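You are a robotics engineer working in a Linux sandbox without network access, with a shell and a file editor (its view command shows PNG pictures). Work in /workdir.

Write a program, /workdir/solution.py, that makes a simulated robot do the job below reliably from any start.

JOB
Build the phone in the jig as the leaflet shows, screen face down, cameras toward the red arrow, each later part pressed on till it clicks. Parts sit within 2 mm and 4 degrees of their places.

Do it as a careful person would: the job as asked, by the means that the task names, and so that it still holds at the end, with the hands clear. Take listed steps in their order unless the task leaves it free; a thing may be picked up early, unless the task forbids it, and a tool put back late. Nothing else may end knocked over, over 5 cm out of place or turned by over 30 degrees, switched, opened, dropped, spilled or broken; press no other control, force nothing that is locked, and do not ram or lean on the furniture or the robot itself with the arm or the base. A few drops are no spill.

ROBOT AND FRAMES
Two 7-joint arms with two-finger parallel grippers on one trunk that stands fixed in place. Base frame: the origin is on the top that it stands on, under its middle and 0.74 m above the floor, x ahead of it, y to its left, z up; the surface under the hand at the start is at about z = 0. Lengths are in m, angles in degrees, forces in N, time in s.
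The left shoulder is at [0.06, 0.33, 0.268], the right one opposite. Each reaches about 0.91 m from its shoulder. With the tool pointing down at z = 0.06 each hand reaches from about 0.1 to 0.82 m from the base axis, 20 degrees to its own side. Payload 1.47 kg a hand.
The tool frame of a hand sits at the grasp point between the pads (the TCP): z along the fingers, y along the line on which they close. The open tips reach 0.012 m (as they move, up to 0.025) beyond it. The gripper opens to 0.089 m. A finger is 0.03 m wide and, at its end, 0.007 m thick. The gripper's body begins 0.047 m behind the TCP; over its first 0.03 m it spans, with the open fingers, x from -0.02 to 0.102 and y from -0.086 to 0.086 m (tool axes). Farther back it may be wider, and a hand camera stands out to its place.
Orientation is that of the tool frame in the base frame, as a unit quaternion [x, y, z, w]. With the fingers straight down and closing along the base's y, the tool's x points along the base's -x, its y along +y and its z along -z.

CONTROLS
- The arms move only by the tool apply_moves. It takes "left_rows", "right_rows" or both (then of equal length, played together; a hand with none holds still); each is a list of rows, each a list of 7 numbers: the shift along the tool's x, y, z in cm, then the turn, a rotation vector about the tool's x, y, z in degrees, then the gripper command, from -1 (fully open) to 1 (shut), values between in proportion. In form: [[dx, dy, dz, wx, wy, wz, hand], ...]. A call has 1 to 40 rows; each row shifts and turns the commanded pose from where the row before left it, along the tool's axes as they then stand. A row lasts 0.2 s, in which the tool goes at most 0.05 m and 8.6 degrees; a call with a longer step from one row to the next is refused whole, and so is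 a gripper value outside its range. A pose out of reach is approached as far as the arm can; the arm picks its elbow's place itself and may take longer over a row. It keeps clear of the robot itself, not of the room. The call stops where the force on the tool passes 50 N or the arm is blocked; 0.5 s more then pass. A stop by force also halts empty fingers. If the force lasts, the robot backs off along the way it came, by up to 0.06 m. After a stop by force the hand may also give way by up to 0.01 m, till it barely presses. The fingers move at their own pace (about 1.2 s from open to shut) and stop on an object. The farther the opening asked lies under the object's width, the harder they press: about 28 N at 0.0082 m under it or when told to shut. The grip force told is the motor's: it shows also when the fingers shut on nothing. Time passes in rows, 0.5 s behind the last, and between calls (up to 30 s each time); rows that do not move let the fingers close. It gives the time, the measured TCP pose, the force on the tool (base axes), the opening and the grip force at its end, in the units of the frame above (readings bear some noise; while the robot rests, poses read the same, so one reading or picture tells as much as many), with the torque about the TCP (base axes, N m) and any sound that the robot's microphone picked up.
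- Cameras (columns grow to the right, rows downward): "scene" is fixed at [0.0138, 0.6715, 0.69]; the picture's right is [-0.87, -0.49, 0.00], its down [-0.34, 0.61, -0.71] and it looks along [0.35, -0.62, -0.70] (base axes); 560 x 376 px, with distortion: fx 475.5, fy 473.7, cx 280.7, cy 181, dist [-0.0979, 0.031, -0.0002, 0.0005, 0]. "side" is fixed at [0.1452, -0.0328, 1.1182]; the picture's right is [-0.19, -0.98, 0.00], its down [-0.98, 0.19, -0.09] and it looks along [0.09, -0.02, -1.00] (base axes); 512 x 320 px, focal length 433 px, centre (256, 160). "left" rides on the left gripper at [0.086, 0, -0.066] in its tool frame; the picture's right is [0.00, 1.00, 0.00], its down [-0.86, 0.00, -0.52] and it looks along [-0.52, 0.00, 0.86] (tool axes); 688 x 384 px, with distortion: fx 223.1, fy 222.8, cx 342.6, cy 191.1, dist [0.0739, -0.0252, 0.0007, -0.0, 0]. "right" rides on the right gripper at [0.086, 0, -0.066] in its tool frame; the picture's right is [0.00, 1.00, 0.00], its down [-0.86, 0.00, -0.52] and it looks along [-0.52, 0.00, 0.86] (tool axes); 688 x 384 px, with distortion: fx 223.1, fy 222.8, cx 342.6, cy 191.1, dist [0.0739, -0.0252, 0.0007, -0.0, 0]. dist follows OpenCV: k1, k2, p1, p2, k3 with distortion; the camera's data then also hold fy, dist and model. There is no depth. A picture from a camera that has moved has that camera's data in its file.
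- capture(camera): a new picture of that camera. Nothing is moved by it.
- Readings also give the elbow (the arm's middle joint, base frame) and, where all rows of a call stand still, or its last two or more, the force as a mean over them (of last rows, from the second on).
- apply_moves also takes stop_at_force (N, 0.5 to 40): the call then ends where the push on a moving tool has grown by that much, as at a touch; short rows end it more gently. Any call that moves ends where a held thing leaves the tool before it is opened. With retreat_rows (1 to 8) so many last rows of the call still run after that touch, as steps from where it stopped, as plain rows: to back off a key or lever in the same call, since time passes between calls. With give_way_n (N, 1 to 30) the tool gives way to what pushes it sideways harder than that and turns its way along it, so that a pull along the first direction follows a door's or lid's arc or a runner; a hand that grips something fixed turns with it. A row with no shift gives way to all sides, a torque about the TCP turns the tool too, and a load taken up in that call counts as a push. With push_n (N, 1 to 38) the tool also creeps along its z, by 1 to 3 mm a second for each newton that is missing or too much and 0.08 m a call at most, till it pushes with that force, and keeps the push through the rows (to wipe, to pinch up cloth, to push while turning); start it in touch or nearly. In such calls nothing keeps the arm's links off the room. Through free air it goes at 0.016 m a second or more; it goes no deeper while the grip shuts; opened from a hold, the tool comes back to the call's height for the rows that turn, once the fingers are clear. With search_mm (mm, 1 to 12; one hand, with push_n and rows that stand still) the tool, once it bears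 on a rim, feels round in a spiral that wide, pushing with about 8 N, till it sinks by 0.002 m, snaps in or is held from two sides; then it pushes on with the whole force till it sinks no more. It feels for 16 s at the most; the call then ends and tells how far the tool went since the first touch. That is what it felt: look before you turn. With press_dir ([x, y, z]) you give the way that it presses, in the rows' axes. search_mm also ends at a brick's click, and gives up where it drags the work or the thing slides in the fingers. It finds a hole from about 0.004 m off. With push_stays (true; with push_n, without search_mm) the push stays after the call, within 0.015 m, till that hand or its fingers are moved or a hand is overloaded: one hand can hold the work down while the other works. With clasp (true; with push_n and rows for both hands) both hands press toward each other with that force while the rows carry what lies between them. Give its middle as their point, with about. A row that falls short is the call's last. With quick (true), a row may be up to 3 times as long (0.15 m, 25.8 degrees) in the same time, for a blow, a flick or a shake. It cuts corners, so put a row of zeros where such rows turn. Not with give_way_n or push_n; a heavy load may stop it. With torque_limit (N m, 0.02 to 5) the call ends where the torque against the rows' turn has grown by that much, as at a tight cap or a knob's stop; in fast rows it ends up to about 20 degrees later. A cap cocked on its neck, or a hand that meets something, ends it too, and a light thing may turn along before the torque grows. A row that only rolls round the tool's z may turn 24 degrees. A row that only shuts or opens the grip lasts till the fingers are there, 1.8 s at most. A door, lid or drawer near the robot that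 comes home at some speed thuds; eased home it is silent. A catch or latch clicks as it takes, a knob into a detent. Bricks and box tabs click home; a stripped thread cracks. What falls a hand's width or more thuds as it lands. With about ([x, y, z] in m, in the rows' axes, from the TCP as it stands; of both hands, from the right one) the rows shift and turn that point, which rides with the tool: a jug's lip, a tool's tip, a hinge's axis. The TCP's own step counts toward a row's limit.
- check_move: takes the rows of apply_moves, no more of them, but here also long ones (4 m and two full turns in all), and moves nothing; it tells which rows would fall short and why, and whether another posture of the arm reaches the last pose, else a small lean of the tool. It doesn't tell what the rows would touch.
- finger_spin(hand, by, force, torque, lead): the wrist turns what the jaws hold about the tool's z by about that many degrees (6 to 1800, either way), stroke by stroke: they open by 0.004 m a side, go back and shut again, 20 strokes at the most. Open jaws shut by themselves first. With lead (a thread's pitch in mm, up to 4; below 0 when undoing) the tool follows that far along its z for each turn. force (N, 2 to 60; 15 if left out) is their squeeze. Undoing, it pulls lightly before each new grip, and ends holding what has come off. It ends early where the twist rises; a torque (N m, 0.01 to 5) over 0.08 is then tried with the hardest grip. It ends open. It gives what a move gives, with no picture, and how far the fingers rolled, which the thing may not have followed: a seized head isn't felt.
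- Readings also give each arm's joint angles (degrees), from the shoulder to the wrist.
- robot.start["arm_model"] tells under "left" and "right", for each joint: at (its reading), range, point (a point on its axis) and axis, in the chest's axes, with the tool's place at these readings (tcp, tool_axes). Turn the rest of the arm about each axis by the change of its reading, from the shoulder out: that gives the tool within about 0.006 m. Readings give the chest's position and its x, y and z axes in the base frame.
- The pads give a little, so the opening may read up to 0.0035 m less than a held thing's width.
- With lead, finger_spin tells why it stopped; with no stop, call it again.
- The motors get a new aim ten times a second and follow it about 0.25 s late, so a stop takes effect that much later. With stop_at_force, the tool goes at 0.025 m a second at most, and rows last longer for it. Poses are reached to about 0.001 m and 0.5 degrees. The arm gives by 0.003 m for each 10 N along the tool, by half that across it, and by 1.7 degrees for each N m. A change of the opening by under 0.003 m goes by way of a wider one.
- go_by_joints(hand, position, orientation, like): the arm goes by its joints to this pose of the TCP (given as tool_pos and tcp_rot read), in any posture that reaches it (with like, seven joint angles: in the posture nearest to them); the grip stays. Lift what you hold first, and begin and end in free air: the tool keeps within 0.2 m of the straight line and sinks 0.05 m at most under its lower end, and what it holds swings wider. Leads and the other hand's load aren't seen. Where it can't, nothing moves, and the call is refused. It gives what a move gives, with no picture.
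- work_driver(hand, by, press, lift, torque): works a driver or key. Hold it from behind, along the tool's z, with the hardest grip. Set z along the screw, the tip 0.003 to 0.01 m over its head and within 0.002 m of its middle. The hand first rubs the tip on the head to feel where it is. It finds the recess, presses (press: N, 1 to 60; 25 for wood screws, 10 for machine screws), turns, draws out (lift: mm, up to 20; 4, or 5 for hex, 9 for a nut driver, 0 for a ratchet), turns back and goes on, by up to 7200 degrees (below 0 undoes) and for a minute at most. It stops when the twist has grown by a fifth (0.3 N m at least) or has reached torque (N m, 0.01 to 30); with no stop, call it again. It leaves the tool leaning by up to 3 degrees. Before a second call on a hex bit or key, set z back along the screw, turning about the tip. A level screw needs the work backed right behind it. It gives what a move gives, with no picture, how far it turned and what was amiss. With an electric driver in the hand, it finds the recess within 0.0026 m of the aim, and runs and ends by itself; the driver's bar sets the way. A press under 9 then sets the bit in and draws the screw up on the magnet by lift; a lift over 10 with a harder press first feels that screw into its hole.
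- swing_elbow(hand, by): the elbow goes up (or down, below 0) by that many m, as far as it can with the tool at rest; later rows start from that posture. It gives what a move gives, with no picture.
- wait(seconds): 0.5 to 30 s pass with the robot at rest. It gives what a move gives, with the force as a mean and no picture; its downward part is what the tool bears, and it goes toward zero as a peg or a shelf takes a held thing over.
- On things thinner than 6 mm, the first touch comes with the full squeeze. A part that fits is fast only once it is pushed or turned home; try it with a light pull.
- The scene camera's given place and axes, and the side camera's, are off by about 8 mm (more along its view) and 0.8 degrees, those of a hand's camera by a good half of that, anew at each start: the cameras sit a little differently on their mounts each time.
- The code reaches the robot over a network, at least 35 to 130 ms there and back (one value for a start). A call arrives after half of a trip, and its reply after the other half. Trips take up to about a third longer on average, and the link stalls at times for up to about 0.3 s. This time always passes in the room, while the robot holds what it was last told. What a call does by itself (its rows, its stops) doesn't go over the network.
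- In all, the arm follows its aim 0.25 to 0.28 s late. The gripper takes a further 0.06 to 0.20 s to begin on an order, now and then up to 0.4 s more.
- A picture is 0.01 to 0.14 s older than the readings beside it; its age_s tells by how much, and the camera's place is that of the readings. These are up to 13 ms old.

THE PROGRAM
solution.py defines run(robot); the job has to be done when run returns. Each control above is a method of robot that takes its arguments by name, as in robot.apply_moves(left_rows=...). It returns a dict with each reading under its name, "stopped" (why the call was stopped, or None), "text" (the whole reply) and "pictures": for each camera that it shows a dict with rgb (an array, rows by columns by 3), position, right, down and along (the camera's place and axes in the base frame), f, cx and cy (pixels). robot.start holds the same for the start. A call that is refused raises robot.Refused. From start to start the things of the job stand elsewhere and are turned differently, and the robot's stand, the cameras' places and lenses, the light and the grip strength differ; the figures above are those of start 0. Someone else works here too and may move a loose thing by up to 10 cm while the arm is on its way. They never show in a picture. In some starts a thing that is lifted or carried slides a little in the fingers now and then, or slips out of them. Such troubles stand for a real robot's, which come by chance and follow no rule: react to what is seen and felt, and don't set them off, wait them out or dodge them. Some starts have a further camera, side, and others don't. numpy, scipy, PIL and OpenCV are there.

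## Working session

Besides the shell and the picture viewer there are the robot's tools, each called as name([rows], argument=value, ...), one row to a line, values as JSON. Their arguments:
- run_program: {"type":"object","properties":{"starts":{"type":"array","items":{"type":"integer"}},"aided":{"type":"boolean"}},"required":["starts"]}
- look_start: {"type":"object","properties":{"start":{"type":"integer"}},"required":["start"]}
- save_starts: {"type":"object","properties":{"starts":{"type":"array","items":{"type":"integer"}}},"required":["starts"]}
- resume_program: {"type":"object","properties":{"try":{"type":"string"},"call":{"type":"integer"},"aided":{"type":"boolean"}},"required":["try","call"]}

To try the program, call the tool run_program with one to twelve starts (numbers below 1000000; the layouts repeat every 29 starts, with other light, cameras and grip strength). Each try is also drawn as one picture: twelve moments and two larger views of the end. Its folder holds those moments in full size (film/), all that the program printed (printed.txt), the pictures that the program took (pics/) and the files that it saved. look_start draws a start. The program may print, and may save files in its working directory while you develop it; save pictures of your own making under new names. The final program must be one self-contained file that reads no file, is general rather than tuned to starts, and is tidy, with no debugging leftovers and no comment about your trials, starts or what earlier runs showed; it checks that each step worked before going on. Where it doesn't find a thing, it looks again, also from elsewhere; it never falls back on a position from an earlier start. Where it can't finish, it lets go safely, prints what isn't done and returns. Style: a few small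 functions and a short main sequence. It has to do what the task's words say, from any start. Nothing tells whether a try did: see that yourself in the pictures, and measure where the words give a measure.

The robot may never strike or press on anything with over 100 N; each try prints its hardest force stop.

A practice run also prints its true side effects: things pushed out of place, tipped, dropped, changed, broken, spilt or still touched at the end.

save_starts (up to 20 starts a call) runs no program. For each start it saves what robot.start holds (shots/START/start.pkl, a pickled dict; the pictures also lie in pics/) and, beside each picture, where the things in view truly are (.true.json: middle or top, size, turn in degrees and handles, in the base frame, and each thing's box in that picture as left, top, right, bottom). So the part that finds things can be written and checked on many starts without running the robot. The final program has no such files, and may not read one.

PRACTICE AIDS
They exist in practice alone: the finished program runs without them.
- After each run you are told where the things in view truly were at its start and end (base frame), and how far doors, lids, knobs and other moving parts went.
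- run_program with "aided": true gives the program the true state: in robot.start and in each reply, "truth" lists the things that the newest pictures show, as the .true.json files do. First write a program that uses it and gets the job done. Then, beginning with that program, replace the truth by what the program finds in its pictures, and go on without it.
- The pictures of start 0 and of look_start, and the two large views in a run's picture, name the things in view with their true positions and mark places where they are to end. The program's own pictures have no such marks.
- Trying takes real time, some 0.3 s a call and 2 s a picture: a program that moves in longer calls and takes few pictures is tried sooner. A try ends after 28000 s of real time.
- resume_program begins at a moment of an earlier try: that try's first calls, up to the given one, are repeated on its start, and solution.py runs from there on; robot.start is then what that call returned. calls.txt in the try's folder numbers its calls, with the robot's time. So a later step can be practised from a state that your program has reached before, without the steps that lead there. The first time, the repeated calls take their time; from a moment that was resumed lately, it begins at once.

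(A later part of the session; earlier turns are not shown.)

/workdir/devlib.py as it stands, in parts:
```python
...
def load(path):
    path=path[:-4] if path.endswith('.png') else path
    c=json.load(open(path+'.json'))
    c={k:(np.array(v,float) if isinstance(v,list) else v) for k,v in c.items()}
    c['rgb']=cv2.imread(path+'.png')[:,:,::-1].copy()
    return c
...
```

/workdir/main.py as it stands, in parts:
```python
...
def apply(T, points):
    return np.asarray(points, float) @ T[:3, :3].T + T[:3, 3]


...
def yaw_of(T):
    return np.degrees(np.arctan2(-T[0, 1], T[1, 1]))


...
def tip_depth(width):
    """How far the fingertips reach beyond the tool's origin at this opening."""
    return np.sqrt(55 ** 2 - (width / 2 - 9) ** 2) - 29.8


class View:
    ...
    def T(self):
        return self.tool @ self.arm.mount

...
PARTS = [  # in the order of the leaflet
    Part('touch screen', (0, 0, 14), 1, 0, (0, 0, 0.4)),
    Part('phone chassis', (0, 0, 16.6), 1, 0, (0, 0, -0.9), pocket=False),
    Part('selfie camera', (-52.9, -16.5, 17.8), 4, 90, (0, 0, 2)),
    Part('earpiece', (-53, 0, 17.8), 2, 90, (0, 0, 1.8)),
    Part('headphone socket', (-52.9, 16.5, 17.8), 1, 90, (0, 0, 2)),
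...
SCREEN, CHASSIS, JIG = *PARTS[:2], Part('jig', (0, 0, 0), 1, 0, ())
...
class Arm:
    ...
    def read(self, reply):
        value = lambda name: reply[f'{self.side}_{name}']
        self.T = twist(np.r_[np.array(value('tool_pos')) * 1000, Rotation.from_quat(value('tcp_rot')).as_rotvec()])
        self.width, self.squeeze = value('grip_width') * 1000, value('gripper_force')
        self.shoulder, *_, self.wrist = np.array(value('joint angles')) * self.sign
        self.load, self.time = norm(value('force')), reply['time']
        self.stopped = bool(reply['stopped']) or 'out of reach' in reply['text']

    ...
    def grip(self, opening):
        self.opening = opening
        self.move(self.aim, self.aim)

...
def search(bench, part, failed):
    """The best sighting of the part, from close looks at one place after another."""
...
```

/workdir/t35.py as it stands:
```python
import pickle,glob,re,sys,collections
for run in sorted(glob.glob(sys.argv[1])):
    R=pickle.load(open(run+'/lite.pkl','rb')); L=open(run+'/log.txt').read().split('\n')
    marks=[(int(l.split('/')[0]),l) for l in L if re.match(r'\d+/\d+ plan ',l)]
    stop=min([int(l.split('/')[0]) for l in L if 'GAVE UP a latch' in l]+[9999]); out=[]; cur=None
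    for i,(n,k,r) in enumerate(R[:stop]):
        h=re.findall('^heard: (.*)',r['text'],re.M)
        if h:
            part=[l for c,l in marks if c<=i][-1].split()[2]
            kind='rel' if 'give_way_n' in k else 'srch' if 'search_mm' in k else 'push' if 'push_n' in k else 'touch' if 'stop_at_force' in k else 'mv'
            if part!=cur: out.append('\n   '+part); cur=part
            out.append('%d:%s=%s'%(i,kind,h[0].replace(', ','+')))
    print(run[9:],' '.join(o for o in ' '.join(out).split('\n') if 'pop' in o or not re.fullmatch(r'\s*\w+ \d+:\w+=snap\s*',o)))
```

```bash
cd /workdir && export OMP_NUM_THREADS=1 OPENBLAS_NUM_THREADS=1 && cat > t66.py <<'EOF'
import pickle,sys,glob,re,numpy as np
from main import *
def f(v,n=1): return ' '.join('%5.*f'%(n,x) for x in v)
for arg in sys.argv[1:]:
    run,a0,a1,name=arg.split(':'); run='runs/'+run; part={p.name:p for p in PARTS}[name]
    L=pickle.load(open(run+'/lite.pkl','rb')); b=pickle.load(open(run+'/state_0.pkl','rb')); print(arg,[ (a.side,f(a.jig[:2,3]),'%.2f'%yaw_of(a.jig)) for a in b.arms])
    for j in range(int(a0),int(a1)+1):
        nm,k,r=L[j]
        if 'push_n' not in k: continue
        h='left' if 'left_rows' in k else 'right'; a=[a for a in b.arms if a.side==h][0]; a.read(r); J=a.jig[:3,:3].T
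        F=J@r[h+'_force']; M=J@r[h+'_torque']*1000; P=apply(inv(a.jig),a.T[:3,3])-part.seat; M=M+np.cross(P,F)
        C=apply(inv(a.jig)@a.T,np.array([-15,0,tip_depth(a.width)]))-part.seat-[0,0,part.grip[2]]
        print(j,h[0],k['push_n'],'at',f(C),'F',f(F),'@',f([-M[1]/F[2],M[0]/F[2]],0),'Mz %.0f'%M[2],''.join(w[0].upper() for w in re.findall('snap|pop',' '.join(re.findall('heard.*',r['text'])))))
EOF
python t66.py '034_start95:815:875:board cover' '034_start95:900:1070:back shell'
```

```text
034_start95:815:875:board cover [('left', '212.9  80.5', '-89.96'), ('right', '213.1  80.4', '-89.90')]
820 r 3 at  -0.6   0.1   2.3 F   1.1  -1.5   4.2 @   -16   -25 Mz 22 
821 r 5 at  -0.7   0.0   2.1 F   0.2  -1.3   6.0 @    -7   -30 Mz -19 
829 r 3 at  -1.7   0.0   2.3 F   0.5  -1.0   2.5 @   -15   -36 Mz 9 
830 r 5 at  -1.8  -0.1   1.8 F   2.5  -0.5   5.5 @   -10   -32 Mz -5 
836 r 3 at  -1.3   0.5   2.1 F   0.1  -2.2   2.9 @    18    -8 Mz 49 
837 r 5 at  -1.7   0.7   1.9 F   0.2  -2.0   5.1 @    -6   -23 Mz -12 
843 r 3 at  -0.8   0.3   2.3 F   0.5  -0.1   3.2 @    -7   -14 Mz -29 
844 r 5 at  -0.8   0.4   2.0 F  -0.0  -1.7   5.6 @    -1   -24 Mz -6 
851 r 3 at  -1.5   0.0   2.0 F   0.6  -0.5   2.9 @   -15   -26 Mz -6 
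852 r 5 at  -1.8   0.1   1.8 F  -0.2  -0.8   5.8 @     1   -25 Mz 7 
858 r 3 at  -0.9  -0.2   2.0 F   0.1   0.3   4.8 @    -1   -23 Mz 28 
859 r 5 at  -1.2  -0.1   1.7 F   0.1  -0.7   5.2 @    -7   -29 Mz -4 
866 r 3 at  -1.0   0.0   1.9 F   0.0   0.1   3.7 @    -8   -39 Mz -11 
867 r 5 at  -1.4   0.0   1.7 F   1.3  -1.3   6.9 @    -6   -17 Mz 41 
872 r 3 at  -0.7  -1.0   1.9 F  -0.6   0.5   3.3 @     9    -3 Mz -15 
873 r 5 at  -0.8  -0.9   0.7 F   1.9  -0.7   5.6 @    -7     4 Mz 8 S
874 r 2 at  -0.1  -0.9  -0.7 F  -0.1   0.7  -0.5 @    87    16 Mz -15 
034_start95:900:1070:back shell [('left', '212.9  80.5', '-89.96'), ('right', '213.1  80.4', '-89.90')]
934 r 3 at  -1.0   0.7   8.3 F   1.3  -0.2   2.7 @    30     3 Mz 8 
935 r 5 at  -1.3   0.9   8.1 F   2.8  -0.8   5.0 @     8     3 Mz -59 
942 r 3 at  -0.8  -1.0   8.1 F  -0.7   0.3   2.6 @    64    29 Mz -28 
943 r 5 at  -1.2  -1.1   7.4 F   0.2  -0.5   3.3 @    57    28 Mz -13 
948 r 3 at  -0.9   1.6   8.7 F   1.6  -0.0   4.4 @   -18   -28 Mz 57 
949 r 5 at  -1.0   1.6   8.7 F   1.8   0.1   5.5 @   -14   -26 Mz 38 
954 r 3 at  -1.5   0.2   6.7 F   1.8  -0.7   4.2 @    35    18 Mz -35 
955 r 3 at  -1.5   0.3   6.7 F   1.2  -1.0   3.5 @    43    30 Mz -17 
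956 r 5 at  -1.6   0.3   6.3 F   1.7  -1.2   3.9 @    40    44 Mz -28 
975 r 3 at  -0.9   0.9   2.9 F   1.2  -0.6   1.8 @    -9    -4 Mz -1 
976 r 5 at  -1.0   0.9   2.9 F   1.7  -0.5   7.0 @    -6    -0 Mz 29 
1046 r 3 at  -0.2   0.6   7.4 F   0.5  -0.6   0.4 @  -151   157 Mz 3 
1047 r 3 at  -0.6   0.2   5.4 F   0.5  -0.7   2.3 @   -43    20 Mz 3 
1048 r 3 at  -0.7   0.3   5.0 F   0.1  -0.6   1.3 @    77   -45 Mz 33 
1049 r 5 at  -0.9   0.4   2.4 F  -0.1  -0.6   1.5 @    70   -27 Mz 13 
1050 r 5 at  -0.7   0.4   1.9 F   0.6  -0.3   4.4 @    20   -22 Mz -9 
1058 r 3 at  -0.3  -0.1   6.3 F  -1.3   0.6   2.0 @    59    29 Mz -13 
1059 r 3 at  -0.0   0.1   5.4 F   0.5  -0.4   2.0 @    27    42 Mz 12 
1060 r 5 at  -0.3   0.2   4.9 F   1.1  -0.3   4.1 @    18    22 Mz -39 
1065 r 3 at  -0.5   1.2   9.4 F  -1.4  -0.9   1.4 @   -37   -16 Mz 36 
1066 r 3 at  -0.4   1.3   8.4 F   0.5  -0.4   2.5 @   -33   -24 Mz 21 
1067 r 3 at  -0.5   1.3   8.5 F   0.4  -0.4   1.9 @   -29   -38 Mz 11 
1068 r 5 at  -0.6   1.4   8.2 F   1.6  -0.5   4.3 @   -26   -29 Mz 100 
```

```bash
cd /workdir && export OMP_NUM_THREADS=1 OPENBLAS_NUM_THREADS=1 && python t66.py '034_start92:1040:1230:back shell' '034_start108:780:822:back shell'; python - <<'EOF'
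import pickle,numpy as np
for run,upto in (('034_start95',1010),('034_start92',1175),('034_start108',780),('034_start108',1200)):
    L=pickle.load(open('/workdir/runs/'+run+'/lite.pkl','rb')); T={}
    for n,k,r in L[:upto]:
        for t in r.get('truth',[]) or []: T[t['name']]=t
    print(run,upto,'; '.join('%s %s y%s t%s z%s'%(n[:9],np.round(np.array(t['centre'][:2])*1000).astype(int),t['yaw'],t['tilt'],np.round(np.array(t['foot_top_z'])*1000).astype(int)) for n,t in T.items() if any(w in n for w in ('jig','screen','chassis','cover','shell','mainb','shield','batt'))))
EOF
```

```text
034_start92:1040:1230:back shell [('left', '313.1  80.0', '-90.02'), ('right', '313.0  80.1', '-89.90')]
1085 r 3 at   0.2   0.2   6.1 F  -2.0  -0.1   1.1 @    68   -15 Mz 0 
1086 r 3 at  -0.1   0.0   5.1 F  -2.5  -0.5   2.8 @     5    14 Mz -71 
1087 r 3 at  -0.1   0.0   5.1 F  -3.5  -1.8   1.7 @    63    43 Mz -74 
1088 r 5 at  -0.1   0.2   5.0 F  -0.9  -1.7   4.5 @    -2    16 Mz -54 
1108 r 3 at   0.2  -0.5   2.9 F   1.2  -1.7   4.7 @     2     1 Mz 11 
1109 r 5 at  -0.0  -0.4   2.9 F   2.1  -1.1   5.1 @    -3     1 Mz 13 
1183 l 3 at  -0.5  -0.6   1.6 F  -2.0  -1.2   4.1 @    19    14 Mz 5 
1184 l 5 at  -0.4  -0.7   1.6 F  -1.9  -0.2   5.8 @     4    -3 Mz -2 
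1202 l 3 at   0.1   0.9   1.4 F  -0.9  -1.7   5.1 @    18    27 Mz 33 
1203 l 3 at   0.1   0.9   1.6 F  -0.3  -0.0   1.0 @    -6   -19 Mz -40 
1204 l 5 at   0.3   0.9   1.4 F  -0.9  -0.2   3.7 @    23    24 Mz 20 
1211 l 3 at  -0.6  -0.1   1.6 F   0.3  -1.2   3.5 @    -2    11 Mz -55 
1212 l 5 at  -0.5  -0.1   1.5 F  -0.4  -0.6   2.8 @     8    17 Mz -92 
1221 l 3 at   0.7   0.7   5.6 F  -0.4  -3.3   1.3 @   -30    14 Mz -7 
1222 l 3 at   0.9   1.0   4.7 F   0.4  -3.2   1.2 @   -23    10 Mz 53 
1223 l 5 at   0.1   0.6   2.4 F   0.0  -3.3   2.1 @   -10    -1 Mz 45 
1224 l 5 at   0.5   0.9   1.9 F  -0.3  -3.4   3.1 @    24    17 Mz 64 
034_start108:780:822:back shell [('left', '262.9 -20.1', '-89.91'), ('right', '263.2 -19.9', '-89.91')]
793 r 3 at  -0.3  -0.6   2.3 F   0.0   0.6   1.7 @    18   -53 Mz -23 
794 r 5 at  -0.4  -0.6   2.1 F  -0.7   0.9   5.0 @    11   -24 Mz -95 
799 r 3 at   0.1  -0.6   2.1 F  -1.5  -0.1   3.0 @    18   -23 Mz -21 
800 r 5 at  -0.1  -0.4   1.7 F  -0.5   0.1   5.6 @     2   -22 Mz -71 
811 r 3 at  -0.4  -0.0   1.8 F  -1.0  -0.6   0.9 @    74   -79 Mz -7 
812 r 5 at  -0.5   0.1   1.6 F  -1.3   0.4   5.2 @    12   -22 Mz 8 
818 r 3 at  -1.4  -0.0   1.6 F   0.4   0.9   2.4 @   -15   -37 Mz -5 
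819 r 5 at  -1.1  -0.2   1.3 F   0.7   0.4   3.8 @     4   -43 Mz -42 SP
820 r 2 at  -1.8  -0.4   0.5 F   0.1  -0.5   0.5 @    28     9 Mz 3 
034_start95 1010 touch scr [213  80] y-90.0 t0 z[14 17]; phone cha [213  80] y-89.0 t0 z[17 20]; mainboard [212 110] y-89.0 t0 z[18 22]; chip shie [211 110] y90.0 t0 z[20 24]; pouch bat [214  68] y-89.0 t0 z[18 24]; board cov [212 116] y-90.0 t0 z[18 25]; speaker c [214  33] y-92.0 t0 z[18 24]; back shel [214  81] y-90.0 t0 z[29 41]; battery c [213 780] y-90.0 t0 z[22 36]; front she [213 780] y-90.0 t0 z[20 29]
034_start92 1175 touch scr [313  80] y-90.0 t0 z[14 17]; phone cha [313  80] y-88.0 t0 z[17 20]; mainboard [312 109] y-90.0 t0 z[18 22]; chip shie [310 109] y92.0 t0 z[20 24]; pouch bat [313  67] y-88.0 t0 z[18 24]; board cov [312 115] y-90.0 t1 z[18 27]; speaker c [315  32] y-88.0 t0 z[18 24]; back shel [314  80] y-88.0 t1 z[29 42]; battery c [313 780] y-90.0 t0 z[22 36]; front she [313 780] y-90.0 t0 z[20 29]
034_start108 780 touch scr [263 -20] y-90.0 t0 z[14 17]; phone cha [263 -20] y-89.0 t0 z[17 20]; mainboard [262   9] y-89.0 t0 z[18 22]; chip shie [261   9] y90.0 t0 z[20 24]; pouch bat [263 -33] y-89.0 t0 z[18 24]; board cov [262  16] y-89.0 t0 z[18 25]; speaker c [264 -68] y-89.0 t0 z[18 24]; back shel [405 -89] y-85.0 t3 z[ 0 17]; battery c [263 680] y-90.0 t0 z[22 36]
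034_start108 1200 touch scr [263 -20] y-90.0 t0 z[14 17]; phone cha [263 -20] y-90.0 t0 z[17 20]; mainboard [263  10] y-90.0 t0 z[18 22]; chip shie [262  10] y89.0 t0 z[20 24]; pouch bat [263 -32] y-90.0 t0 z[18 24]; board cov [263  16] y-90.0 t0 z[18 25]; speaker c [263 -67] y-90.0 t0 z[18 24]; back shel [405 -89] y-85.0 t3 z[ 0 17]; battery c [263 680] y-90.0 t0 z[22 36]
```

```bash
cd /workdir && for d in runs/034_*; do echo "== ${d#*start}"; awk '/== built touch screen/{f=1} /== built phone chassis/{f=0} f' $d/log.txt | grep -v -e examined -e straightened -e 'before grip' -e near -e gripped -e '== built' -e 'rival' | tac | sed '/plan phone/q' | tac | sed 's/^[0-9]*\/[0-9]* //; s/T\[.*\] y\([-0-9.]*\) t.*/y\1/; s/plan phone chassis//; s/True.*//' | tr '\n' '|' | cut -c1-420; echo; done
```

```text
== 100
 right 0.83 lean 30 0 0 headings 97.14 90.07 |in hand 0.57 [0.0 -0.1 -0.1] [-0.3 -0.5 -0.3] 54.40 y-90.0|touch [-1.2 0.1 1.4] []|push 3 [0.1 0.1 -0.2] 2.98 []|push 5 [-0.2 -0.4 -0.8] 2.36 [snap]|chassis [-0.1 -0.3] -0.06 [0.69 0.48 0.58] y-90.0|

== 102
 right 0.85 lean 30 0 0 headings 90.25 90.00 |in hand 0.55 [-0.2 -0.5 0.6] [0.0 -0.5 0.2] 54.60 y-90.0|touch [0.3 0.7 1.0] []|push 3 [0.2 0.2 -0.4] 2.16 []|push 5 [0.0 0.0 0.0] 4.53 []|to press phone chassis|press [0.9 -0.1 0.8] 1|chassis [-0.1 0.2] -0.05 [0.49 0.45 0.72] y-90.0|

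== 104
 right 1.07 lean 30 0 0 headings 91.21 90.02 |in hand 0.61 [0.4 0.3 -0.7] [-0.7 -0.4 -0.1] 53.70 y-90.0|touch [-0.7 -0.5 1.3] [snap]|chassis [-0.1 0.0] -0.02 [0.73 0.50 0.58] y-90.0|

== 107
 right 1.02 lean 30 0 0 headings 101.40 90.32 |in hand 0.60 [-0.1 -0.2 -0.2] [-1.6 -0.4 0.2] 54.60 y-90.0|touch [0.1 0.3 1.5] []|push 3 [0.0 0.2 -0.3] 2.81 []|push 5 [0.1 0.1 -0.6] 3.64 [snap]|chassis [-0.3 0.5] 0.04 [0.73 0.52 0.49] y-90.0|

== 108
 right 1.18 lean 30 0 0 headings 90.46 90.09 |in hand 0.51 [-0.4 -0.2 -0.0] [-0.9 0.2 -0.2] 54.70 y-90.0|touch [-0.7 -0.9 1.2] []|push 3 [0.0 0.0 -0.2] 3.14 []|push 5 [0.0 0.1 -0.2] 6.51 []|to press phone chassis|press [-0.2 0.5 0.7] 1|chassis [-0.4 -0.5] 1.00 [0.60 0.66 0.53] y-89.0|

== 114
 right 1.10 lean 30 0 0 headings 87.10 90.05 |in hand 0.55 [0.2 -0.3 -0.1] [-1.0 -0.4 -0.2] 54.40 y-90.0|touch [-0.1 -0.4 1.5] []|push 3 [-0.2 -0.1 -0.8] 4.29 [snap]|chassis [0.3 0.1] -0.05 [0.43 0.73 0.69] y-90.0|

== 115
 right 0.88 lean 30 0 0 headings 94.03 90.04 |in hand 0.58 [0.2 -0.5 -0.2] [0.7 0.0 -0.1] 54.40 y-90.0|touch [0.2 0.6 1.4] []|push 3 [-0.1 -0.1 -0.2] 2.47 []|push 5 [-0.2 0.3 -0.3] 3.92 [snap]|chassis [-0.4 -0.1] 0.05 [0.48 0.77 0.73] y-90.0|

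== 91
 right 1.00 lean 30 0 0 headings 90.15 89.87 |in hand 0.55 [-0.2 0.4 0.6] [-0.9 -0.6 -0.1] 54.50 y-90.0|touch [-0.5 0.1 1.2] []|push 3 [0.1 0.0 -0.2] 2.86 []|push 5 [-0.4 0.3 -0.5] 3.82 [snap]|chassis [-0.3 -0.2] -0.12 [0.63 0.26 0.67] y-90.0|

== 92
 left 4.52 lean 30 0 0 headings -128.34 -90.02 |in hand 0.71 [-0.4 -0.2 0.7] [1.2 0.1 -0.3] 54.30 y-90.0|touch [0.9 0.1 0.9] []|push 3 [0.8 -0.2 -0.3] 2.88 []|push 5 [0.3 0.0 -0.2] 5.76 []|to press phone chassis|press [0.4 0.5 0.9] 0|pressed 3 -1|chassis [0.1 0.3] 1.58 [0.53 0.52 0.71] y-88.0|

== 95
 right 2.35 lean 30 0 0 headings 77.18 90.10 |in hand 0.59 [0.7 -0.0 0.4] [-0.4 -0.2 0.1] 54.40 y-90.0|touch [-0.4 -0.0 1.6] []|push 3 [0.1 0.1 -0.2] 3.75 []|push 5 [0.1 -0.5 -0.5] 6.18 []|chassis [-0.3 0.5] 0.02 [0.72 0.72 0.70] y-90.0|

== 97
 right 1.09 lean 30 0 0 headings 90.80 90.12 |in hand 0.50 [-0.4 -0.3 0.2] [-0.4 -0.4 -0.2] 54.50 y-90.0|touch [-0.5 -0.0 0.6] [snap]|chassis [-0.1 -0.1] -0.04 [0.53 0.43 0.49] y-90.0|

== 98
 right 0.91 lean 30 0 0 headings 90.21 90.24 |in hand 0.55 [0.5 -0.6 0.2] [-1.4 -0.3 0.1] 54.40 y-90.0|touch [-0.4 -0.0 0.7] []|push 3 [0.0 -0.2 -0.3] 4.07 []|push 5 [0.0 0.0 -0.2] 5.15 []|to press phone chassis|press [0.3 0.2 0.8] 0|pressed 3 -1|chassis [0.3 0.3] 0.28 [0.47 0.52 0.68] y-90.0|
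```

```bash
cd /workdir && export OMP_NUM_THREADS=1 OPENBLAS_NUM_THREADS=1 && python t35.py 'runs/034_*' | cut -c1-330
```

```text
start100 
start102 
start104     wide 760:touch=snap+pop 770:touch=snap 
start107 
start108     back 819:push=snap+pop 856:push=pop+snap
start114 
start115 
start91 
start92     wide 781:touch=snap 782:rel=pop 790:touch=snap     card 822:touch=snap 823:rel=pop 831:touch=snap     back 1090:mv=pop 1116:touch=snap 1225:mv=pop 1256:touch=snap
start95     earpiece 288:push=snap+pop 298:push=snap     port 363:srch=snap+pop 372:touch=snap     mainboard 473:push=snap 474:rel=pop 493:touch=snap     zoom 523:touch=snap 524:rel=pop 532:touch=snap     card 590:push=snap 591:rel=pop 600:touch=snap     pouch 728:push=snap 729:rel=pop 737:touch=snap     back 960:touch=pop 983:t
start97 
start98 
```

```bash
cd /workdir && cat src/b_view.py
```

```text
# ---------------------------------------------------------------- pictures

CAMERA = twist([86.4, 0, -66.3, *np.radians([-24.42, -24.40, 87.55])])


def blur(image, sigma):
    return cv2.GaussianBlur(image, (0, 0), sigma, borderType=cv2.BORDER_REPLICATE).reshape(image.shape)


def tip_depth(width):
    """How far the fingertips reach beyond the tool's origin at this opening."""
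    return np.sqrt(55 ** 2 - (width / 2 - 9) ** 2) - 29.8


class View:
    """A picture of a hand camera, with the pose of that hand."""

    def __init__(self, picture, arm):
        self.rgb, self.arm, self.width, self.tool = picture['rgb'], arm, arm.width, arm.T.copy()
        axes = Rotation.from_matrix(np.array([picture['right'], picture['down'], picture['along']]).T)
        self.tool[:3, :3] = axes.as_matrix() @ CAMERA[:3, :3].T  # read more finely than the tool's own axes
        self.focal = np.array([picture['f'], picture.get('fy', picture['f'])])
        self.centre = np.array([picture['cx'], picture['cy']])
        self.dist = np.array(picture.get('dist', np.zeros(5)), float)

    @property
    def T(self):
        return self.tool @ self.arm.mount

    def pixels(self, points):
        """Where points, given in the camera's frame, show."""
        x, y = (np.clip(points[..., i] / np.maximum(points[..., 2], 1), -1.9, 1.9) for i in (0, 1))
        r2, (k1, k2, p1, p2, k3) = np.minimum(x * x + y * y, 3.6), self.dist
        k = 1 + r2 * (k1 + r2 * (k2 + r2 * k3))
        u, v = x * k + 2 * p1 * x * y + p2 * (r2 + 2 * x * x), y * k + p1 * (r2 + 2 * y * y) + 2 * p2 * x * y
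        return np.stack([u, v], -1) * self.focal + self.centre

    def project(self, points):
        return self.pixels(apply(inv(self.T), points))

    def rays(self, pixels):
        matrix = np.vstack([np.c_[np.diag(self.focal), self.centre], [0, 0, 1]])
        flat = cv2.undistortPoints(np.array(pixels, float).reshape(-1, 1, 2), matrix, self.dist)[:, 0]
        return np.c_[flat, np.ones(len(flat))]

    def sight(self, point):
        return (self.T[:3, 3] - point) / norm(self.T[:3, 3] - point)

    @lru_cache(maxsize=6)
    def unhidden(self):
        """1 where the fingers are not in the way."""
        mask, gap = np.ones(self.rgb.shape[:2], np.float32), self.width / 2
        for side in (1, -1):
            for ys, zs in (((gap - 0.5, gap + 13), (-35, 0.5)), ((max(gap - 25, 0), gap + 30), (-70, -40))):
                corners = [(x, side * y, tip_depth(self.width) + z) for x, y, z in product((-16, 16), ys, zs)]
                hull = cv2.convexHull(self.pixels(apply(inv(self.arm.mount), corners)).round().astype(np.int32))
                cv2.fillConvexPoly(mask, hull, 0)
        return mask

    @lru_cache(maxsize=4)
    def light(self):
        """What white looks like at each pixel: the camera's cast times the brightness round about."""
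        small = [cv2.resize(np.float32(image), None, fx=1 / 8, fy=1 / 8, interpolation=cv2.INTER_AREA)
                 for image in ((self.rgb / self.arm.cast).max(2) * self.unhidden(), self.unhidden())]
        level = blur(small[0], 4.5) / (blur(small[1], 4.5) + 1e-6) + 1
        return cv2.resize(level, self.rgb.shape[1::-1])[..., None] * np.float32(self.arm.cast)

    @lru_cache(maxsize=6)
    def relit(self, grain):
        """The picture in per cent of the light round about, with no detail finer than the grain."""
        return blur(self.rgb / self.light() * 100, max(0.3, 0.45 * grain * self.focal[0] / self.T[2, 3]))

    def sample(self, points, grain):
        """The colours at a grid of points, and which of them are in sight."""
        pixels = np.float32(self.project(points))
        return (cv2.remap(self.relit(grain), pixels, None, cv2.INTER_LINEAR),
                cv2.erode(cv2.remap(self.unhidden(), pixels, None, cv2.INTER_NEAREST), np.ones((5, 5))))

    @lru_cache(maxsize=6)
    def blue(self, purity):
        """The pixels that show the blue table, with a rim that does not. A higher purity rules out teal."""
        r, g, b = cv2.split(cv2.blur(self.rgb, (3, 3)) / self.arm.cast)
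        return np.pad(cv2.morphologyEx(np.uint8((b > 1.4 * r + 10) & (b > purity * g)), cv2.MORPH_OPEN, np.ones((7, 7))), 1) > 0

    def sees_table(self, points, purity=1):
        """Which points stand before the table, and so in free air."""
        u, v = np.clip(np.round(self.project(points)) + 1, 0, np.add(self.rgb.shape[1::-1], 1)).astype(int).T
        return self.blue(purity)[v, u]


# ---------------------------------------------------------------- painted models

def box(x, y, length, width, bottom, top, colour, radius=0):
    """An upright prism: its outline, two levels and a colour. With no height it is a printed patch,
    which faces down if its top is the lower level."""
    angles = np.linspace(0, 90, 5) if radius else [0]
    outline = [(np.array([x + sx * (length / 2 - radius), y + sy * (width / 2 - radius)]) + radius * unit(90 * k + a)[:2])
               for k, (sx, sy) in enumerate([(1, 1), (-1, 1), (-1, -1), (1, -1)]) for a in angles]
    return np.array(outline), bottom, top, colour


def disc(x, y, diameter, bottom, top, colour):
    return box(x, y, diameter, diameter, bottom, top, colour, diameter / 2)


def prism_faces(outline, bottom, top):
    """Corners and outward normal of each face."""
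    low, high = (np.c_[outline, np.full(len(outline), z)] for z in (bottom, top))
    yield high, np.array([0, 0, 1. if top >= bottom else -1.])
    if top > bottom:
        yield low, np.array([0, 0, -1.])
        for a, b in zip(range(len(low)), np.roll(range(len(low)), -1)):
            if norm(low[b] - low[a]) > 0.01:
                yield np.array([low[a], low[b], high[b], high[a]]), np.cross(low[b] - low[a], [0, 0, 1]) / norm(low[b] - low[a])


class Model:
    """Prisms, listed from the bottom up. Faces of one colour that look the same way share a shade;
    shade 0 is the background, which also shows through patches without colour."""

    def __init__(self, *prisms):
        self.shades, faces = [None], []
        for k, (outline, bottom, top, colour) in enumerate(prisms):
            for corners, normal in prism_faces(outline, bottom, top):
                axis = np.argmax(np.abs(normal))
                shade = colour and (colour, axis, normal[axis] > 0)
                self.shades += [shade] * (shade not in self.shades)
                rim = np.vstack([np.linspace(a, b, int(norm(b - a) / 15) + 1, endpoint=False)
                                 for a, b in zip(corners, np.roll(corners, -1, 0))])
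                faces.append((rim, normal, normal @ corners[0], self.shades.index(shade), k))
        rims, *rest = zip(*faces)
        self.points, self.ends = np.vstack(rims), np.cumsum([0] + [len(rim) for rim in rims])
        self.normals, self.offsets, self.shade, self.owner = map(np.array, rest)
        self.spans = np.array([[*outline.min(0), bottom, *outline.max(0), top] for outline, bottom, top, _ in prisms])
        self.size = np.ptp(self.points, axis=0)
        self.middle = self.points.min(0) + self.size / 2

    def buries(self, points):
        """How deep each point lies under the top of the model."""
        over = ((points[:, None, :2] > self.spans[:, :2]) & (points[:, None, :2] < self.spans[:, 3:5])).all(2)
        return np.maximum(over * (self.spans[:, 5] - points[:, 2:]), 0).max(1)

    def paint(self, pixels, eye, shape):
        """The number of the face, counted from 1, that each pixel shows."""
        low, high = self.spans[:, :3], self.spans[:, 3:]
        level = low[:, 2] if eye[2] > 0 else -high[:, 2]
        nearness = np.where(high[:, 2] > low[:, 2], -norm((np.clip(eye, low, high) - eye)[:, :2], axis=1), -1e5)
        order = np.lexsort((np.abs(self.normals[:, 2]), self.owner, nearness[self.owner], level[self.owner]))
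        image, pixels = np.zeros(shape, np.uint16), np.round(pixels * 16).astype(np.int32)
        for k in order[(self.normals @ eye > self.offsets)[order]]:
            cv2.fillPoly(image, [pixels[self.ends[k]:self.ends[k + 1]]], int(k) + 1, cv2.LINE_8, 4)
        return image


class Patch:
    """The piece of a picture round a model, to be compared with a painting of that model."""
    FINE = 4

    def __init__(self, model, view, T, coarse=1, soft=0.5):
        self.model, self.view, self.soft = model, view, soft
        pixels, frame = view.project(apply(T, model.points)), np.array(view.rgb.shape[1::-1])
        self.step = step = int(coarse * np.ceil(np.sqrt(np.prod(np.ptp(pixels, axis=0)) + 1) / 220))
        self.corner = np.clip(pixels.min(0) - 8 * step, 0, frame - 5 * step).astype(int)
        (left, top), (w, h) = self.corner, np.clip((np.minimum(pixels.max(0) + 8 * step, frame) - self.corner) // step, 4, None).astype(int)
        crop = lambda image: cv2.resize(np.float32(image[top:top + h * step, left:left + w * step]), (w, h), interpolation=cv2.INTER_AREA)
        self.image = blur(crop(view.rgb), soft)
        self.usable = cv2.erode(crop(view.unhidden()), np.ones((3, 3))) > 0.99
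        self.cells = np.arange(h * self.FINE)[:, None] // self.FINE * w + np.arange(w * self.FINE) // self.FINE
        self.rays = view.rays(np.dstack(np.meshgrid(range(w), range(h))) * step + self.corner + (step - 1) / 2).reshape(h, w, 3)

    def cover(self, C):
        """The share that each shade has of each pixel; C is the model's pose in the camera's frame."""
        model, count = self.model, len(self.model.shades)
        pixels = (self.view.pixels(apply(C, model.points)) - self.corner + 0.5) * self.FINE / self.step - 0.5
        self.faces = model.paint(pixels, inv(C)[:3, 3], self.cells.shape)
        cover = np.bincount((self.cells * count + np.r_[0, model.shade][self.faces]).ravel(), minlength=self.usable.size * count)
        cover = cover.reshape(*self.usable.shape, count).astype(np.float32) / self.FINE ** 2
        return blur(cover, np.hypot(self.view.arm.blur / self.step, self.soft))

    def smooth(self, image, weight, sigma):
        weight = np.float32(weight)[..., None]
        return blur(image * weight, sigma) / (blur(weight, sigma) + 1e-9)

    def detail(self, image):
        return image - self.smooth(image, self.usable, 3)

    def compare(self, C):
        """Chooses the colours that suit the picture best, and finds what the painting leaves unexplained."""
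        cover = self.cover(C)
        outside, self.shares = cover[..., :1], cover[..., 1:]
        ground = self.smooth(self.image, (outside[..., 0] > 0.97) * self.usable + 1e-4, 2.5)
        own, details = self.image - outside * ground, self.detail(self.shares)
        self.edges = (blur(np.abs(details).sum(2), 1) > 0.04) & self.usable
        a, b, flat = details[self.edges], self.detail(own)[self.edges], self.shares[self.usable]
        self.weights, anchor = np.ones(len(a), np.float32), 0.01 * np.eye(a.shape[1])
        for _ in range(2):
            self.colours = np.float32(solve(a.T * self.weights @ a + 0.01 * flat.T @ flat + anchor,
                                            a.T * self.weights @ b + 0.01 * flat.T @ own[self.usable] + anchor.sum(1)[:, None] * self.image.mean((0, 1))))
            self.errors = b - a @ self.colours
            squares = (self.errors ** 2).sum(1)
            self.weights = 1 / (1 + squares / (6 * np.median(np.r_[squares, 0]) + 20))
        self.painting = self.detail(self.shares @ self.colours + outside * ground)
        self.contrast = self.painting[self.edges] + self.errors
        self.variance = 10 * np.mean(np.r_[self.weights * squares, 10])

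    def slopes(self, C):
        """How the painting changes with a small twist of the model in its own frame."""
        model, back = self.model, inv(C)
        eye, ways, faces = back[:3, 3], self.rays @ back[:3, :3].T, self.faces[2::self.FINE, 2::self.FINE].astype(int) - 1
        depth = (model.offsets[faces] - model.normals[faces] @ eye) / np.minimum((model.normals[faces] * ways).sum(2), -1e-3)
        farthest = apply(C, model.points)[:, 2].max()
        depth = cv2.erode(np.where(faces < 0, farthest, np.minimum(depth, farthest)), np.ones((3, 3)))
        depth = np.where(depth < farthest, depth, cv2.erode(depth, np.ones((7, 7))))[self.edges, None]
        points, rays, slopes = eye + ways[self.edges] * depth, self.rays[self.edges], 0
        for axis in (0, 1):
            flow = (C[axis, :3] - rays[:, axis, None] * C[2, :3]) * self.view.focal[axis] / self.step / np.maximum(depth, 10)
            gradient = cv2.Sobel(self.painting, -1, 1 - axis, axis, ksize=1)[self.edges] / 2
            slopes = slopes - gradient[:, :, None] * np.c_[flow, np.cross(points, flow)][:, None]
        return slopes

    def equations(self, T):
        C = inv(self.view.T) @ T
        self.compare(C)
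        slopes = self.slopes(C)
        weighted = (slopes * self.weights[:, None, None]).reshape(-1, 6).T / self.variance
        return weighted @ slopes.reshape(-1, 6), weighted @ self.errors.ravel()


def adjoint(T):
    return np.block([[T[:3, :3], np.cross(T[:3, 3], T[:3, :3], axis=0)], [np.zeros((3, 3)), T[:3, :3]]])


def fit(model, views, T, spread, stages=((1, 1.2, 4), (1, 0.5, 4)), mount_spread=None):
    """The pose near T at which the model explains the pictures best; spread tells how far it may be off
    along and about its own axes. With mount_spread the camera's place on the hand is fitted as well."""
    arm, guess, nominal = views[0].arm, T, views[0].arm.mount
    stiffness = 1 / (np.r_[spread, mount_spread or [1e-4] * 6] * np.tile(np.repeat([1, np.pi / 180], 3), 2)) ** 2
    for coarse, soft, rounds in stages:
        patches = [Patch(model, view, T, coarse, soft) for view in views]
        for _ in range(rounds):
            H, g = np.diag(stiffness), -stiffness * np.r_[untwist(inv(guess) @ T), untwist(inv(nominal) @ arm.mount)]
            for patch in patches:
                own, pull = patch.equations(T)
                link = np.hstack([np.eye(6), -adjoint(inv(T) @ patch.view.T)])
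                H, g = H + link.T @ own @ link, g + link.T @ pull
            change = solve(H, g)
            T = T @ twist(change[:6])
            if mount_spread:
                arm.mount = arm.mount @ twist(change[6:])
    return T, patches
```

```bash
cd /workdir && cat src/a_geometry.py; cat ed.py; cat rec.py | head -50
```

```text
"""Builds the phone of the leaflet in its jig.

Lengths are in mm and angles in degrees; poses are 4 x 4 matrices. Parts are found by matching
painted models to the pictures of the hand cameras, are held between the corners of the leaning
fingers and are set into their pockets by feel.
"""
import re
from contextlib import suppress
from dataclasses import dataclass, replace
from functools import lru_cache
from itertools import groupby, product
from operator import itemgetter

import cv2
import numpy as np
from numpy.linalg import inv, norm, solve
from scipy import fft, ndimage
from scipy.spatial.transform import Rotation

cv2.setNumThreads(1)
first = itemgetter(0)


class Trouble(Exception):
    """A step did not work."""


# ---------------------------------------------------------------- geometry

def twist(v):
    """The pose made of the shift v[:3] and the rotation vector v[3:] (radians)."""
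    T = np.eye(4)
    T[:3, :3], T[:3, 3] = cv2.Rodrigues(np.array(v[3:], float))[0], v[:3]
    return T


def untwist(T):
    return np.r_[T[:3, 3], Rotation.from_matrix(T[:3, :3]).as_rotvec()]


def turn(x=0, y=0, z=0):
    return twist(np.radians([0, 0, 0, x, y, z]))


def pose(x=0, y=0, z=0, yaw=0):
    return twist([x, y, z, 0, 0, np.radians(yaw)])


def apply(T, points):
    return np.asarray(points, float) @ T[:3, :3].T + T[:3, 3]


def raised(T, dz):
    return pose(z=dz) @ T


def moved_to(T, position):
    return pose(*(position - T[:3, 3])) @ T


def yaw_of(T):
    return np.degrees(np.arctan2(-T[0, 1], T[1, 1]))


def angle_between(A, B):
    return np.degrees(norm(untwist(inv(A) @ B)[3:]))


def distance(A, B):
    return norm(A[:3, 3] - B[:3, 3])


def wrap(angle):
    return (angle + 180) % 360 - 180


def unit(angle):
    return np.array([np.cos(np.radians(angle)), np.sin(np.radians(angle)), 0])


def hand(x, y, z, heading, lean=0):
    """The tool pointing down; a lean brings the camera over the fingertips."""
    return pose(x, y, z, heading) @ turn(y=180 + lean)

def sub(f,*pairs):
    f='/workdir/src/'+f if '/' not in f else f
    s=open(f).read()
    for a,b in zip(pairs[::2],pairs[1::2]):
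        assert a in s,(f,a); s=s.replace(a,b)
    open(f,'w').write(s)
def block(f,start,end,new):
    f='/workdir/src/'+f; s=open(f).read(); a=s.index(start); b=s.index(end,a+1) if end else len(s)
    open(f,'w').write(s[:a]+new+s[b:])
import pickle,time,numpy as np,cv2
def pack(r):
    r=dict(r)
    if r.get('pictures'): r['pictures']={k:{**p,'rgb':cv2.imencode('.png',p['rgb'])[1]} for k,p in r['pictures'].items()}
    return r
def unpack(r):
    if isinstance(r,dict) and r.get('pictures'): r={**r,'pictures':{k:{**p,'rgb':cv2.imdecode(p['rgb'],1)} for k,p in r['pictures'].items()}}
    return r
class Rec:
    def __init__(s,robot):
        s.r=robot; s.start=robot.start; s.Refused=robot.Refused; s.f=open('rec.pkl','wb'); pickle.dump(('start',{},pack(robot.start)),s.f); s.n={}; s.t={}; s.last=robot.start; s.truth={}; s.count=0
    def __getattr__(s,name):
        def f(**k):
            t=time.time(); r=getattr(s.r,name)(**k); s.n[name]=s.n.get(name,0)+1; s.t[name]=s.t.get(name,0)+time.time()-t
            pickle.dump((name,k,pack(r)),s.f); s.f.flush(); s.count+=1
            if 'left_tool_pos' in r: s.last=r
            if name=='check_move': s.check=r
            for t in r.get('truth',[]) or []: s.truth[t['name']]=t
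            return r
        return f
    def report(s): print({k:(s.n[k],round(s.t[k])) for k in s.n},'cpu %.0f'%time.process_time(),'robot time',s.last.get('time'))
def load(path):
    out=[]; f=open(path,'rb')
    while True:
        try: out.append(pickle.load(f))
        except (EOFError,pickle.UnpicklingError): return out
```

```bash
cd /workdir && export OMP_NUM_THREADS=1 OPENBLAS_NUM_THREADS=1 && cat > t67.py <<'EOF'
import pickle,sys,glob,re,numpy as np
from main import *
def f(v,n=1): return ' '.join('%5.*f'%(n,x) for x in v)
for run in ('92','108','98','102'):
    run='runs/034_start'+run; log=open(run+'/log.txt').read(); i=int(re.search(r'(\d+)/\d+ to press phone',log).group(1))
    L=pickle.load(open(run+'/lite.pkl','rb')); b=pickle.load(open(run+'/state_0.pkl','rb')); print(run)
    for j in range(i-6,i+8):
        nm,k,r=L[j]
        if nm!='apply_moves': continue
        h='left' if 'left_rows' in k else 'right'; a=[a for a in b.arms if a.side==h][0]; a.read(r); J=a.jig[:3,:3].T
        F=J@r[h+'_force']; C=apply(inv(a.jig)@a.T,np.array([-15,0,tip_depth(a.width)]))-CHASSIS.seat; Y=J@a.T[:3,1]; Y*=np.sign(Y[1])
        if run[-2:] in('92','08') or 'give_way_n' in k: print(j,h[0],k.get('push_n','-'),k.get('give_way_n','-'),'at',f(C),'yaw%5.1f'%-np.degrees(Y[0]),'F',f(F),'w%.1f'%a.width,''.join(w[0].upper() for w in re.findall('snap|pop',' '.join(re.findall('heard.*',r['text'])))))
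EOF
python t67.py
```

```text
runs/034_start92
258 l - - at   0.1   0.0   0.0 yaw -0.1 F  -1.0   0.6  -0.3 w54.3 
259 l 3 - at   0.3   0.8  -0.3 yaw -0.1 F  -0.8   0.6   2.7 w54.3 
260 l 5 - at   0.3   1.1  -0.5 yaw -0.1 F  -1.2  -0.6   5.6 w54.3 
261 l 2 2 at   0.8   0.3  -1.6 yaw -0.1 F   0.2  -0.7  -0.3 w57.9 
262 l - - at   0.9   0.3   0.2 yaw -0.1 F   1.2  -0.2   0.9 w57.9 
263 l - - at   1.7   0.3   1.7 yaw -0.1 F  -0.0   0.2   0.2 w65.9 
264 l - - at   1.8   0.4  13.5 yaw -0.1 F  -0.1  -0.1   0.2 w65.9 
266 l - - at   0.3  -0.5  18.0 yaw -0.1 F   1.0  -0.1   0.5 w0.0 
267 l - - at   0.2  -0.5  18.0 yaw -0.1 F  -0.3   0.3   0.4 w0.0 
268 l - - at   0.6  -0.5   5.1 yaw -0.1 F  -0.6  -0.7   0.1 w0.0 
269 l - - at   0.5  -0.7   6.7 yaw -0.1 F   0.0   0.2  -0.4 w0.0 
270 l - - at  -0.5   0.5   2.1 yaw -0.1 F   0.2  -1.1   1.2 w0.0 
271 l 3 - at  -0.2   1.7   1.3 yaw -0.1 F  -0.3   0.3   0.3 w0.0 S
runs/034_start108
205 r - - at  -0.8  -0.9   0.1 yaw -0.1 F  -0.2   0.2  -0.3 w54.7 
206 r 3 - at  -0.8  -0.8  -0.1 yaw -0.1 F   1.2  -0.2   2.9 w54.7 
207 r 5 - at  -0.8  -0.8  -0.3 yaw -0.1 F   2.0  -1.1   6.1 w54.7 
208 r 2 2 at  -1.3  -0.7  -1.7 yaw -0.1 F   0.7  -0.0   0.1 w58.8 
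209 r - - at  -0.7  -0.8   0.5 yaw -0.1 F  -0.7   0.0  -0.6 w58.8 
210 r - - at  -1.7  -0.7   1.9 yaw -0.1 F  -0.4  -0.2  -1.2 w67.0 
211 r - - at  -1.9  -0.3  13.8 yaw -0.1 F   0.3   0.3   0.4 w67.0 
213 r - - at   1.6   1.1  18.7 yaw -0.1 F   0.2   0.5  -0.2 w0.0 
214 r - - at   1.6   1.0  18.6 yaw -0.1 F  -0.0  -0.1   0.3 w0.0 
215 r - - at   1.6   0.5   6.1 yaw -0.1 F  -0.1   0.1   0.3 w0.0 
216 r - - at   0.5   0.5   5.8 yaw -0.1 F  -0.3   0.6  -0.3 w0.0 
217 r - - at  -0.6  -0.0   1.9 yaw -0.1 F  -0.1   0.8  -0.6 w0.0 S
218 r - - at  -0.4  -1.4  19.6 yaw -0.1 F  -0.7   0.1  -0.4 w0.0 
runs/034_start98
219 r 2 2 at   0.2  -0.0  -1.2 yaw  0.1 F   0.3  -0.8   0.2 w58.8 
runs/034_start102
246 r 2 2 at   0.3   0.8  -1.2 yaw -0.2 F   0.9   0.0  -0.5 w58.6 
```

```bash
cd /workdir && export OMP_NUM_THREADS=1 OPENBLAS_NUM_THREADS=1 && awk '/^884/{f=1} f' runs/034_start108/log.txt | grep -v pressed | sed 's/^\([0-9]*\)\/[0-9]* /\1 /' | tr '\n' '|' | sed 's/to press //g; s/|[0-9]* press//g' | cut -c1-1500; echo; python t66.py '034_start108:826:858:back shell'; ls runs/034_start108 runs/034_start108/film
```

```text
884 board cover [-0.1 -0.1 0.0] 15|892 wide camera [0.4 -0.2 -2.8] 15|901 speaker cover [-1.2 0.7 0.1] 15|913 port board [0.7 0.4 0.3] 15|921 vibration motor [-0.5 0.7 0.2] 15|930 loudspeaker [-0.4 -0.1 0.3] 15|939 earpiece [0.8 0.1 0.2] 15|948 selfie camera [-0.2 -0.1 0.2] 15|957 headphone socket [-0.0 0.6 0.1] 15|967 back shell [-0.1 0.5 0.2] 15|976 phone chassis [0.2 -0.8 0.2] 15|985 pouch battery [0.2 0.1 0.1] 15|994 zoom camera [-0.1 0.3 -2.8] 15|1002 mainboard [-0.6 -0.1 0.1] 15|1012 chip shield [0.8 0.2 0.2] 15|1021 card reader [0.4 -0.6 0.3] 15|1030 board cover [0.4 1.0 0.2] 15|1040 wide camera [-0.1 -0.2 -2.5] 15|1049 speaker cover [-0.3 -0.9 0.2] 15|1058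 port board [-0.1 0.3 0.3] 15|1067 vibration motor [-0.5 0.1 0.0] 15|1077 loudspeaker [0.0 0.1 0.2] 15|1086 earpiece [0.1 0.5 0.0] 15|1094 selfie camera [0.8 -0.7 0.3] 15|1103 headphone socket [-0.4 0.5 -0.2] 15|1111 GAVE UP a latch came open as the back shell went in|

034_start108:826:858:back shell [('left', '262.9 -20.1', '-89.91'), ('right', '263.2 -19.9', '-89.91')]
830 r 3 at  -0.9  -0.4   7.5 F   0.8   0.3   2.8 @    10    10 Mz -40 
831 r 5 at  -0.9  -0.5   7.2 F   1.2  -0.9   5.8 @     4     4 Mz 1 
838 r 3 at   0.1  -0.5   7.3 F   1.7  -0.7   3.5 @    -4    -1 Mz 30 
839 r 5 at   0.0  -0.5   7.2 F   1.4  -0.8   5.6 @     1     5 Mz -10 
847 r 3 at  12.5  -1.1   7.2 F   1.6   0.6   3.6 @    -2   -19 Mz -0 
848 r 5 at  12.5  -1.1   7.0 F   2.8   0.2   5.8 @     6    -4 Mz -4 
856 r 3 at -22.6  14.9   3.6 F  -0.9  -0.2   4.0 @   -19    27 Mz 48 PS
runs/034_start108:
calls.txt
film
film.png
lite.pkl
log.txt
pics
printed.txt
rec.pkl
solution.py
state_0.pkl

runs/034_start108/film:
00_0s.png
01_44s.png
02_106s.png
03_170s.png
04_264s.png
05_364s.png
06_562s.png
07_771s.png
08_950s.png
09_1116s.png
10_1371s.png
11_1525s.png
```

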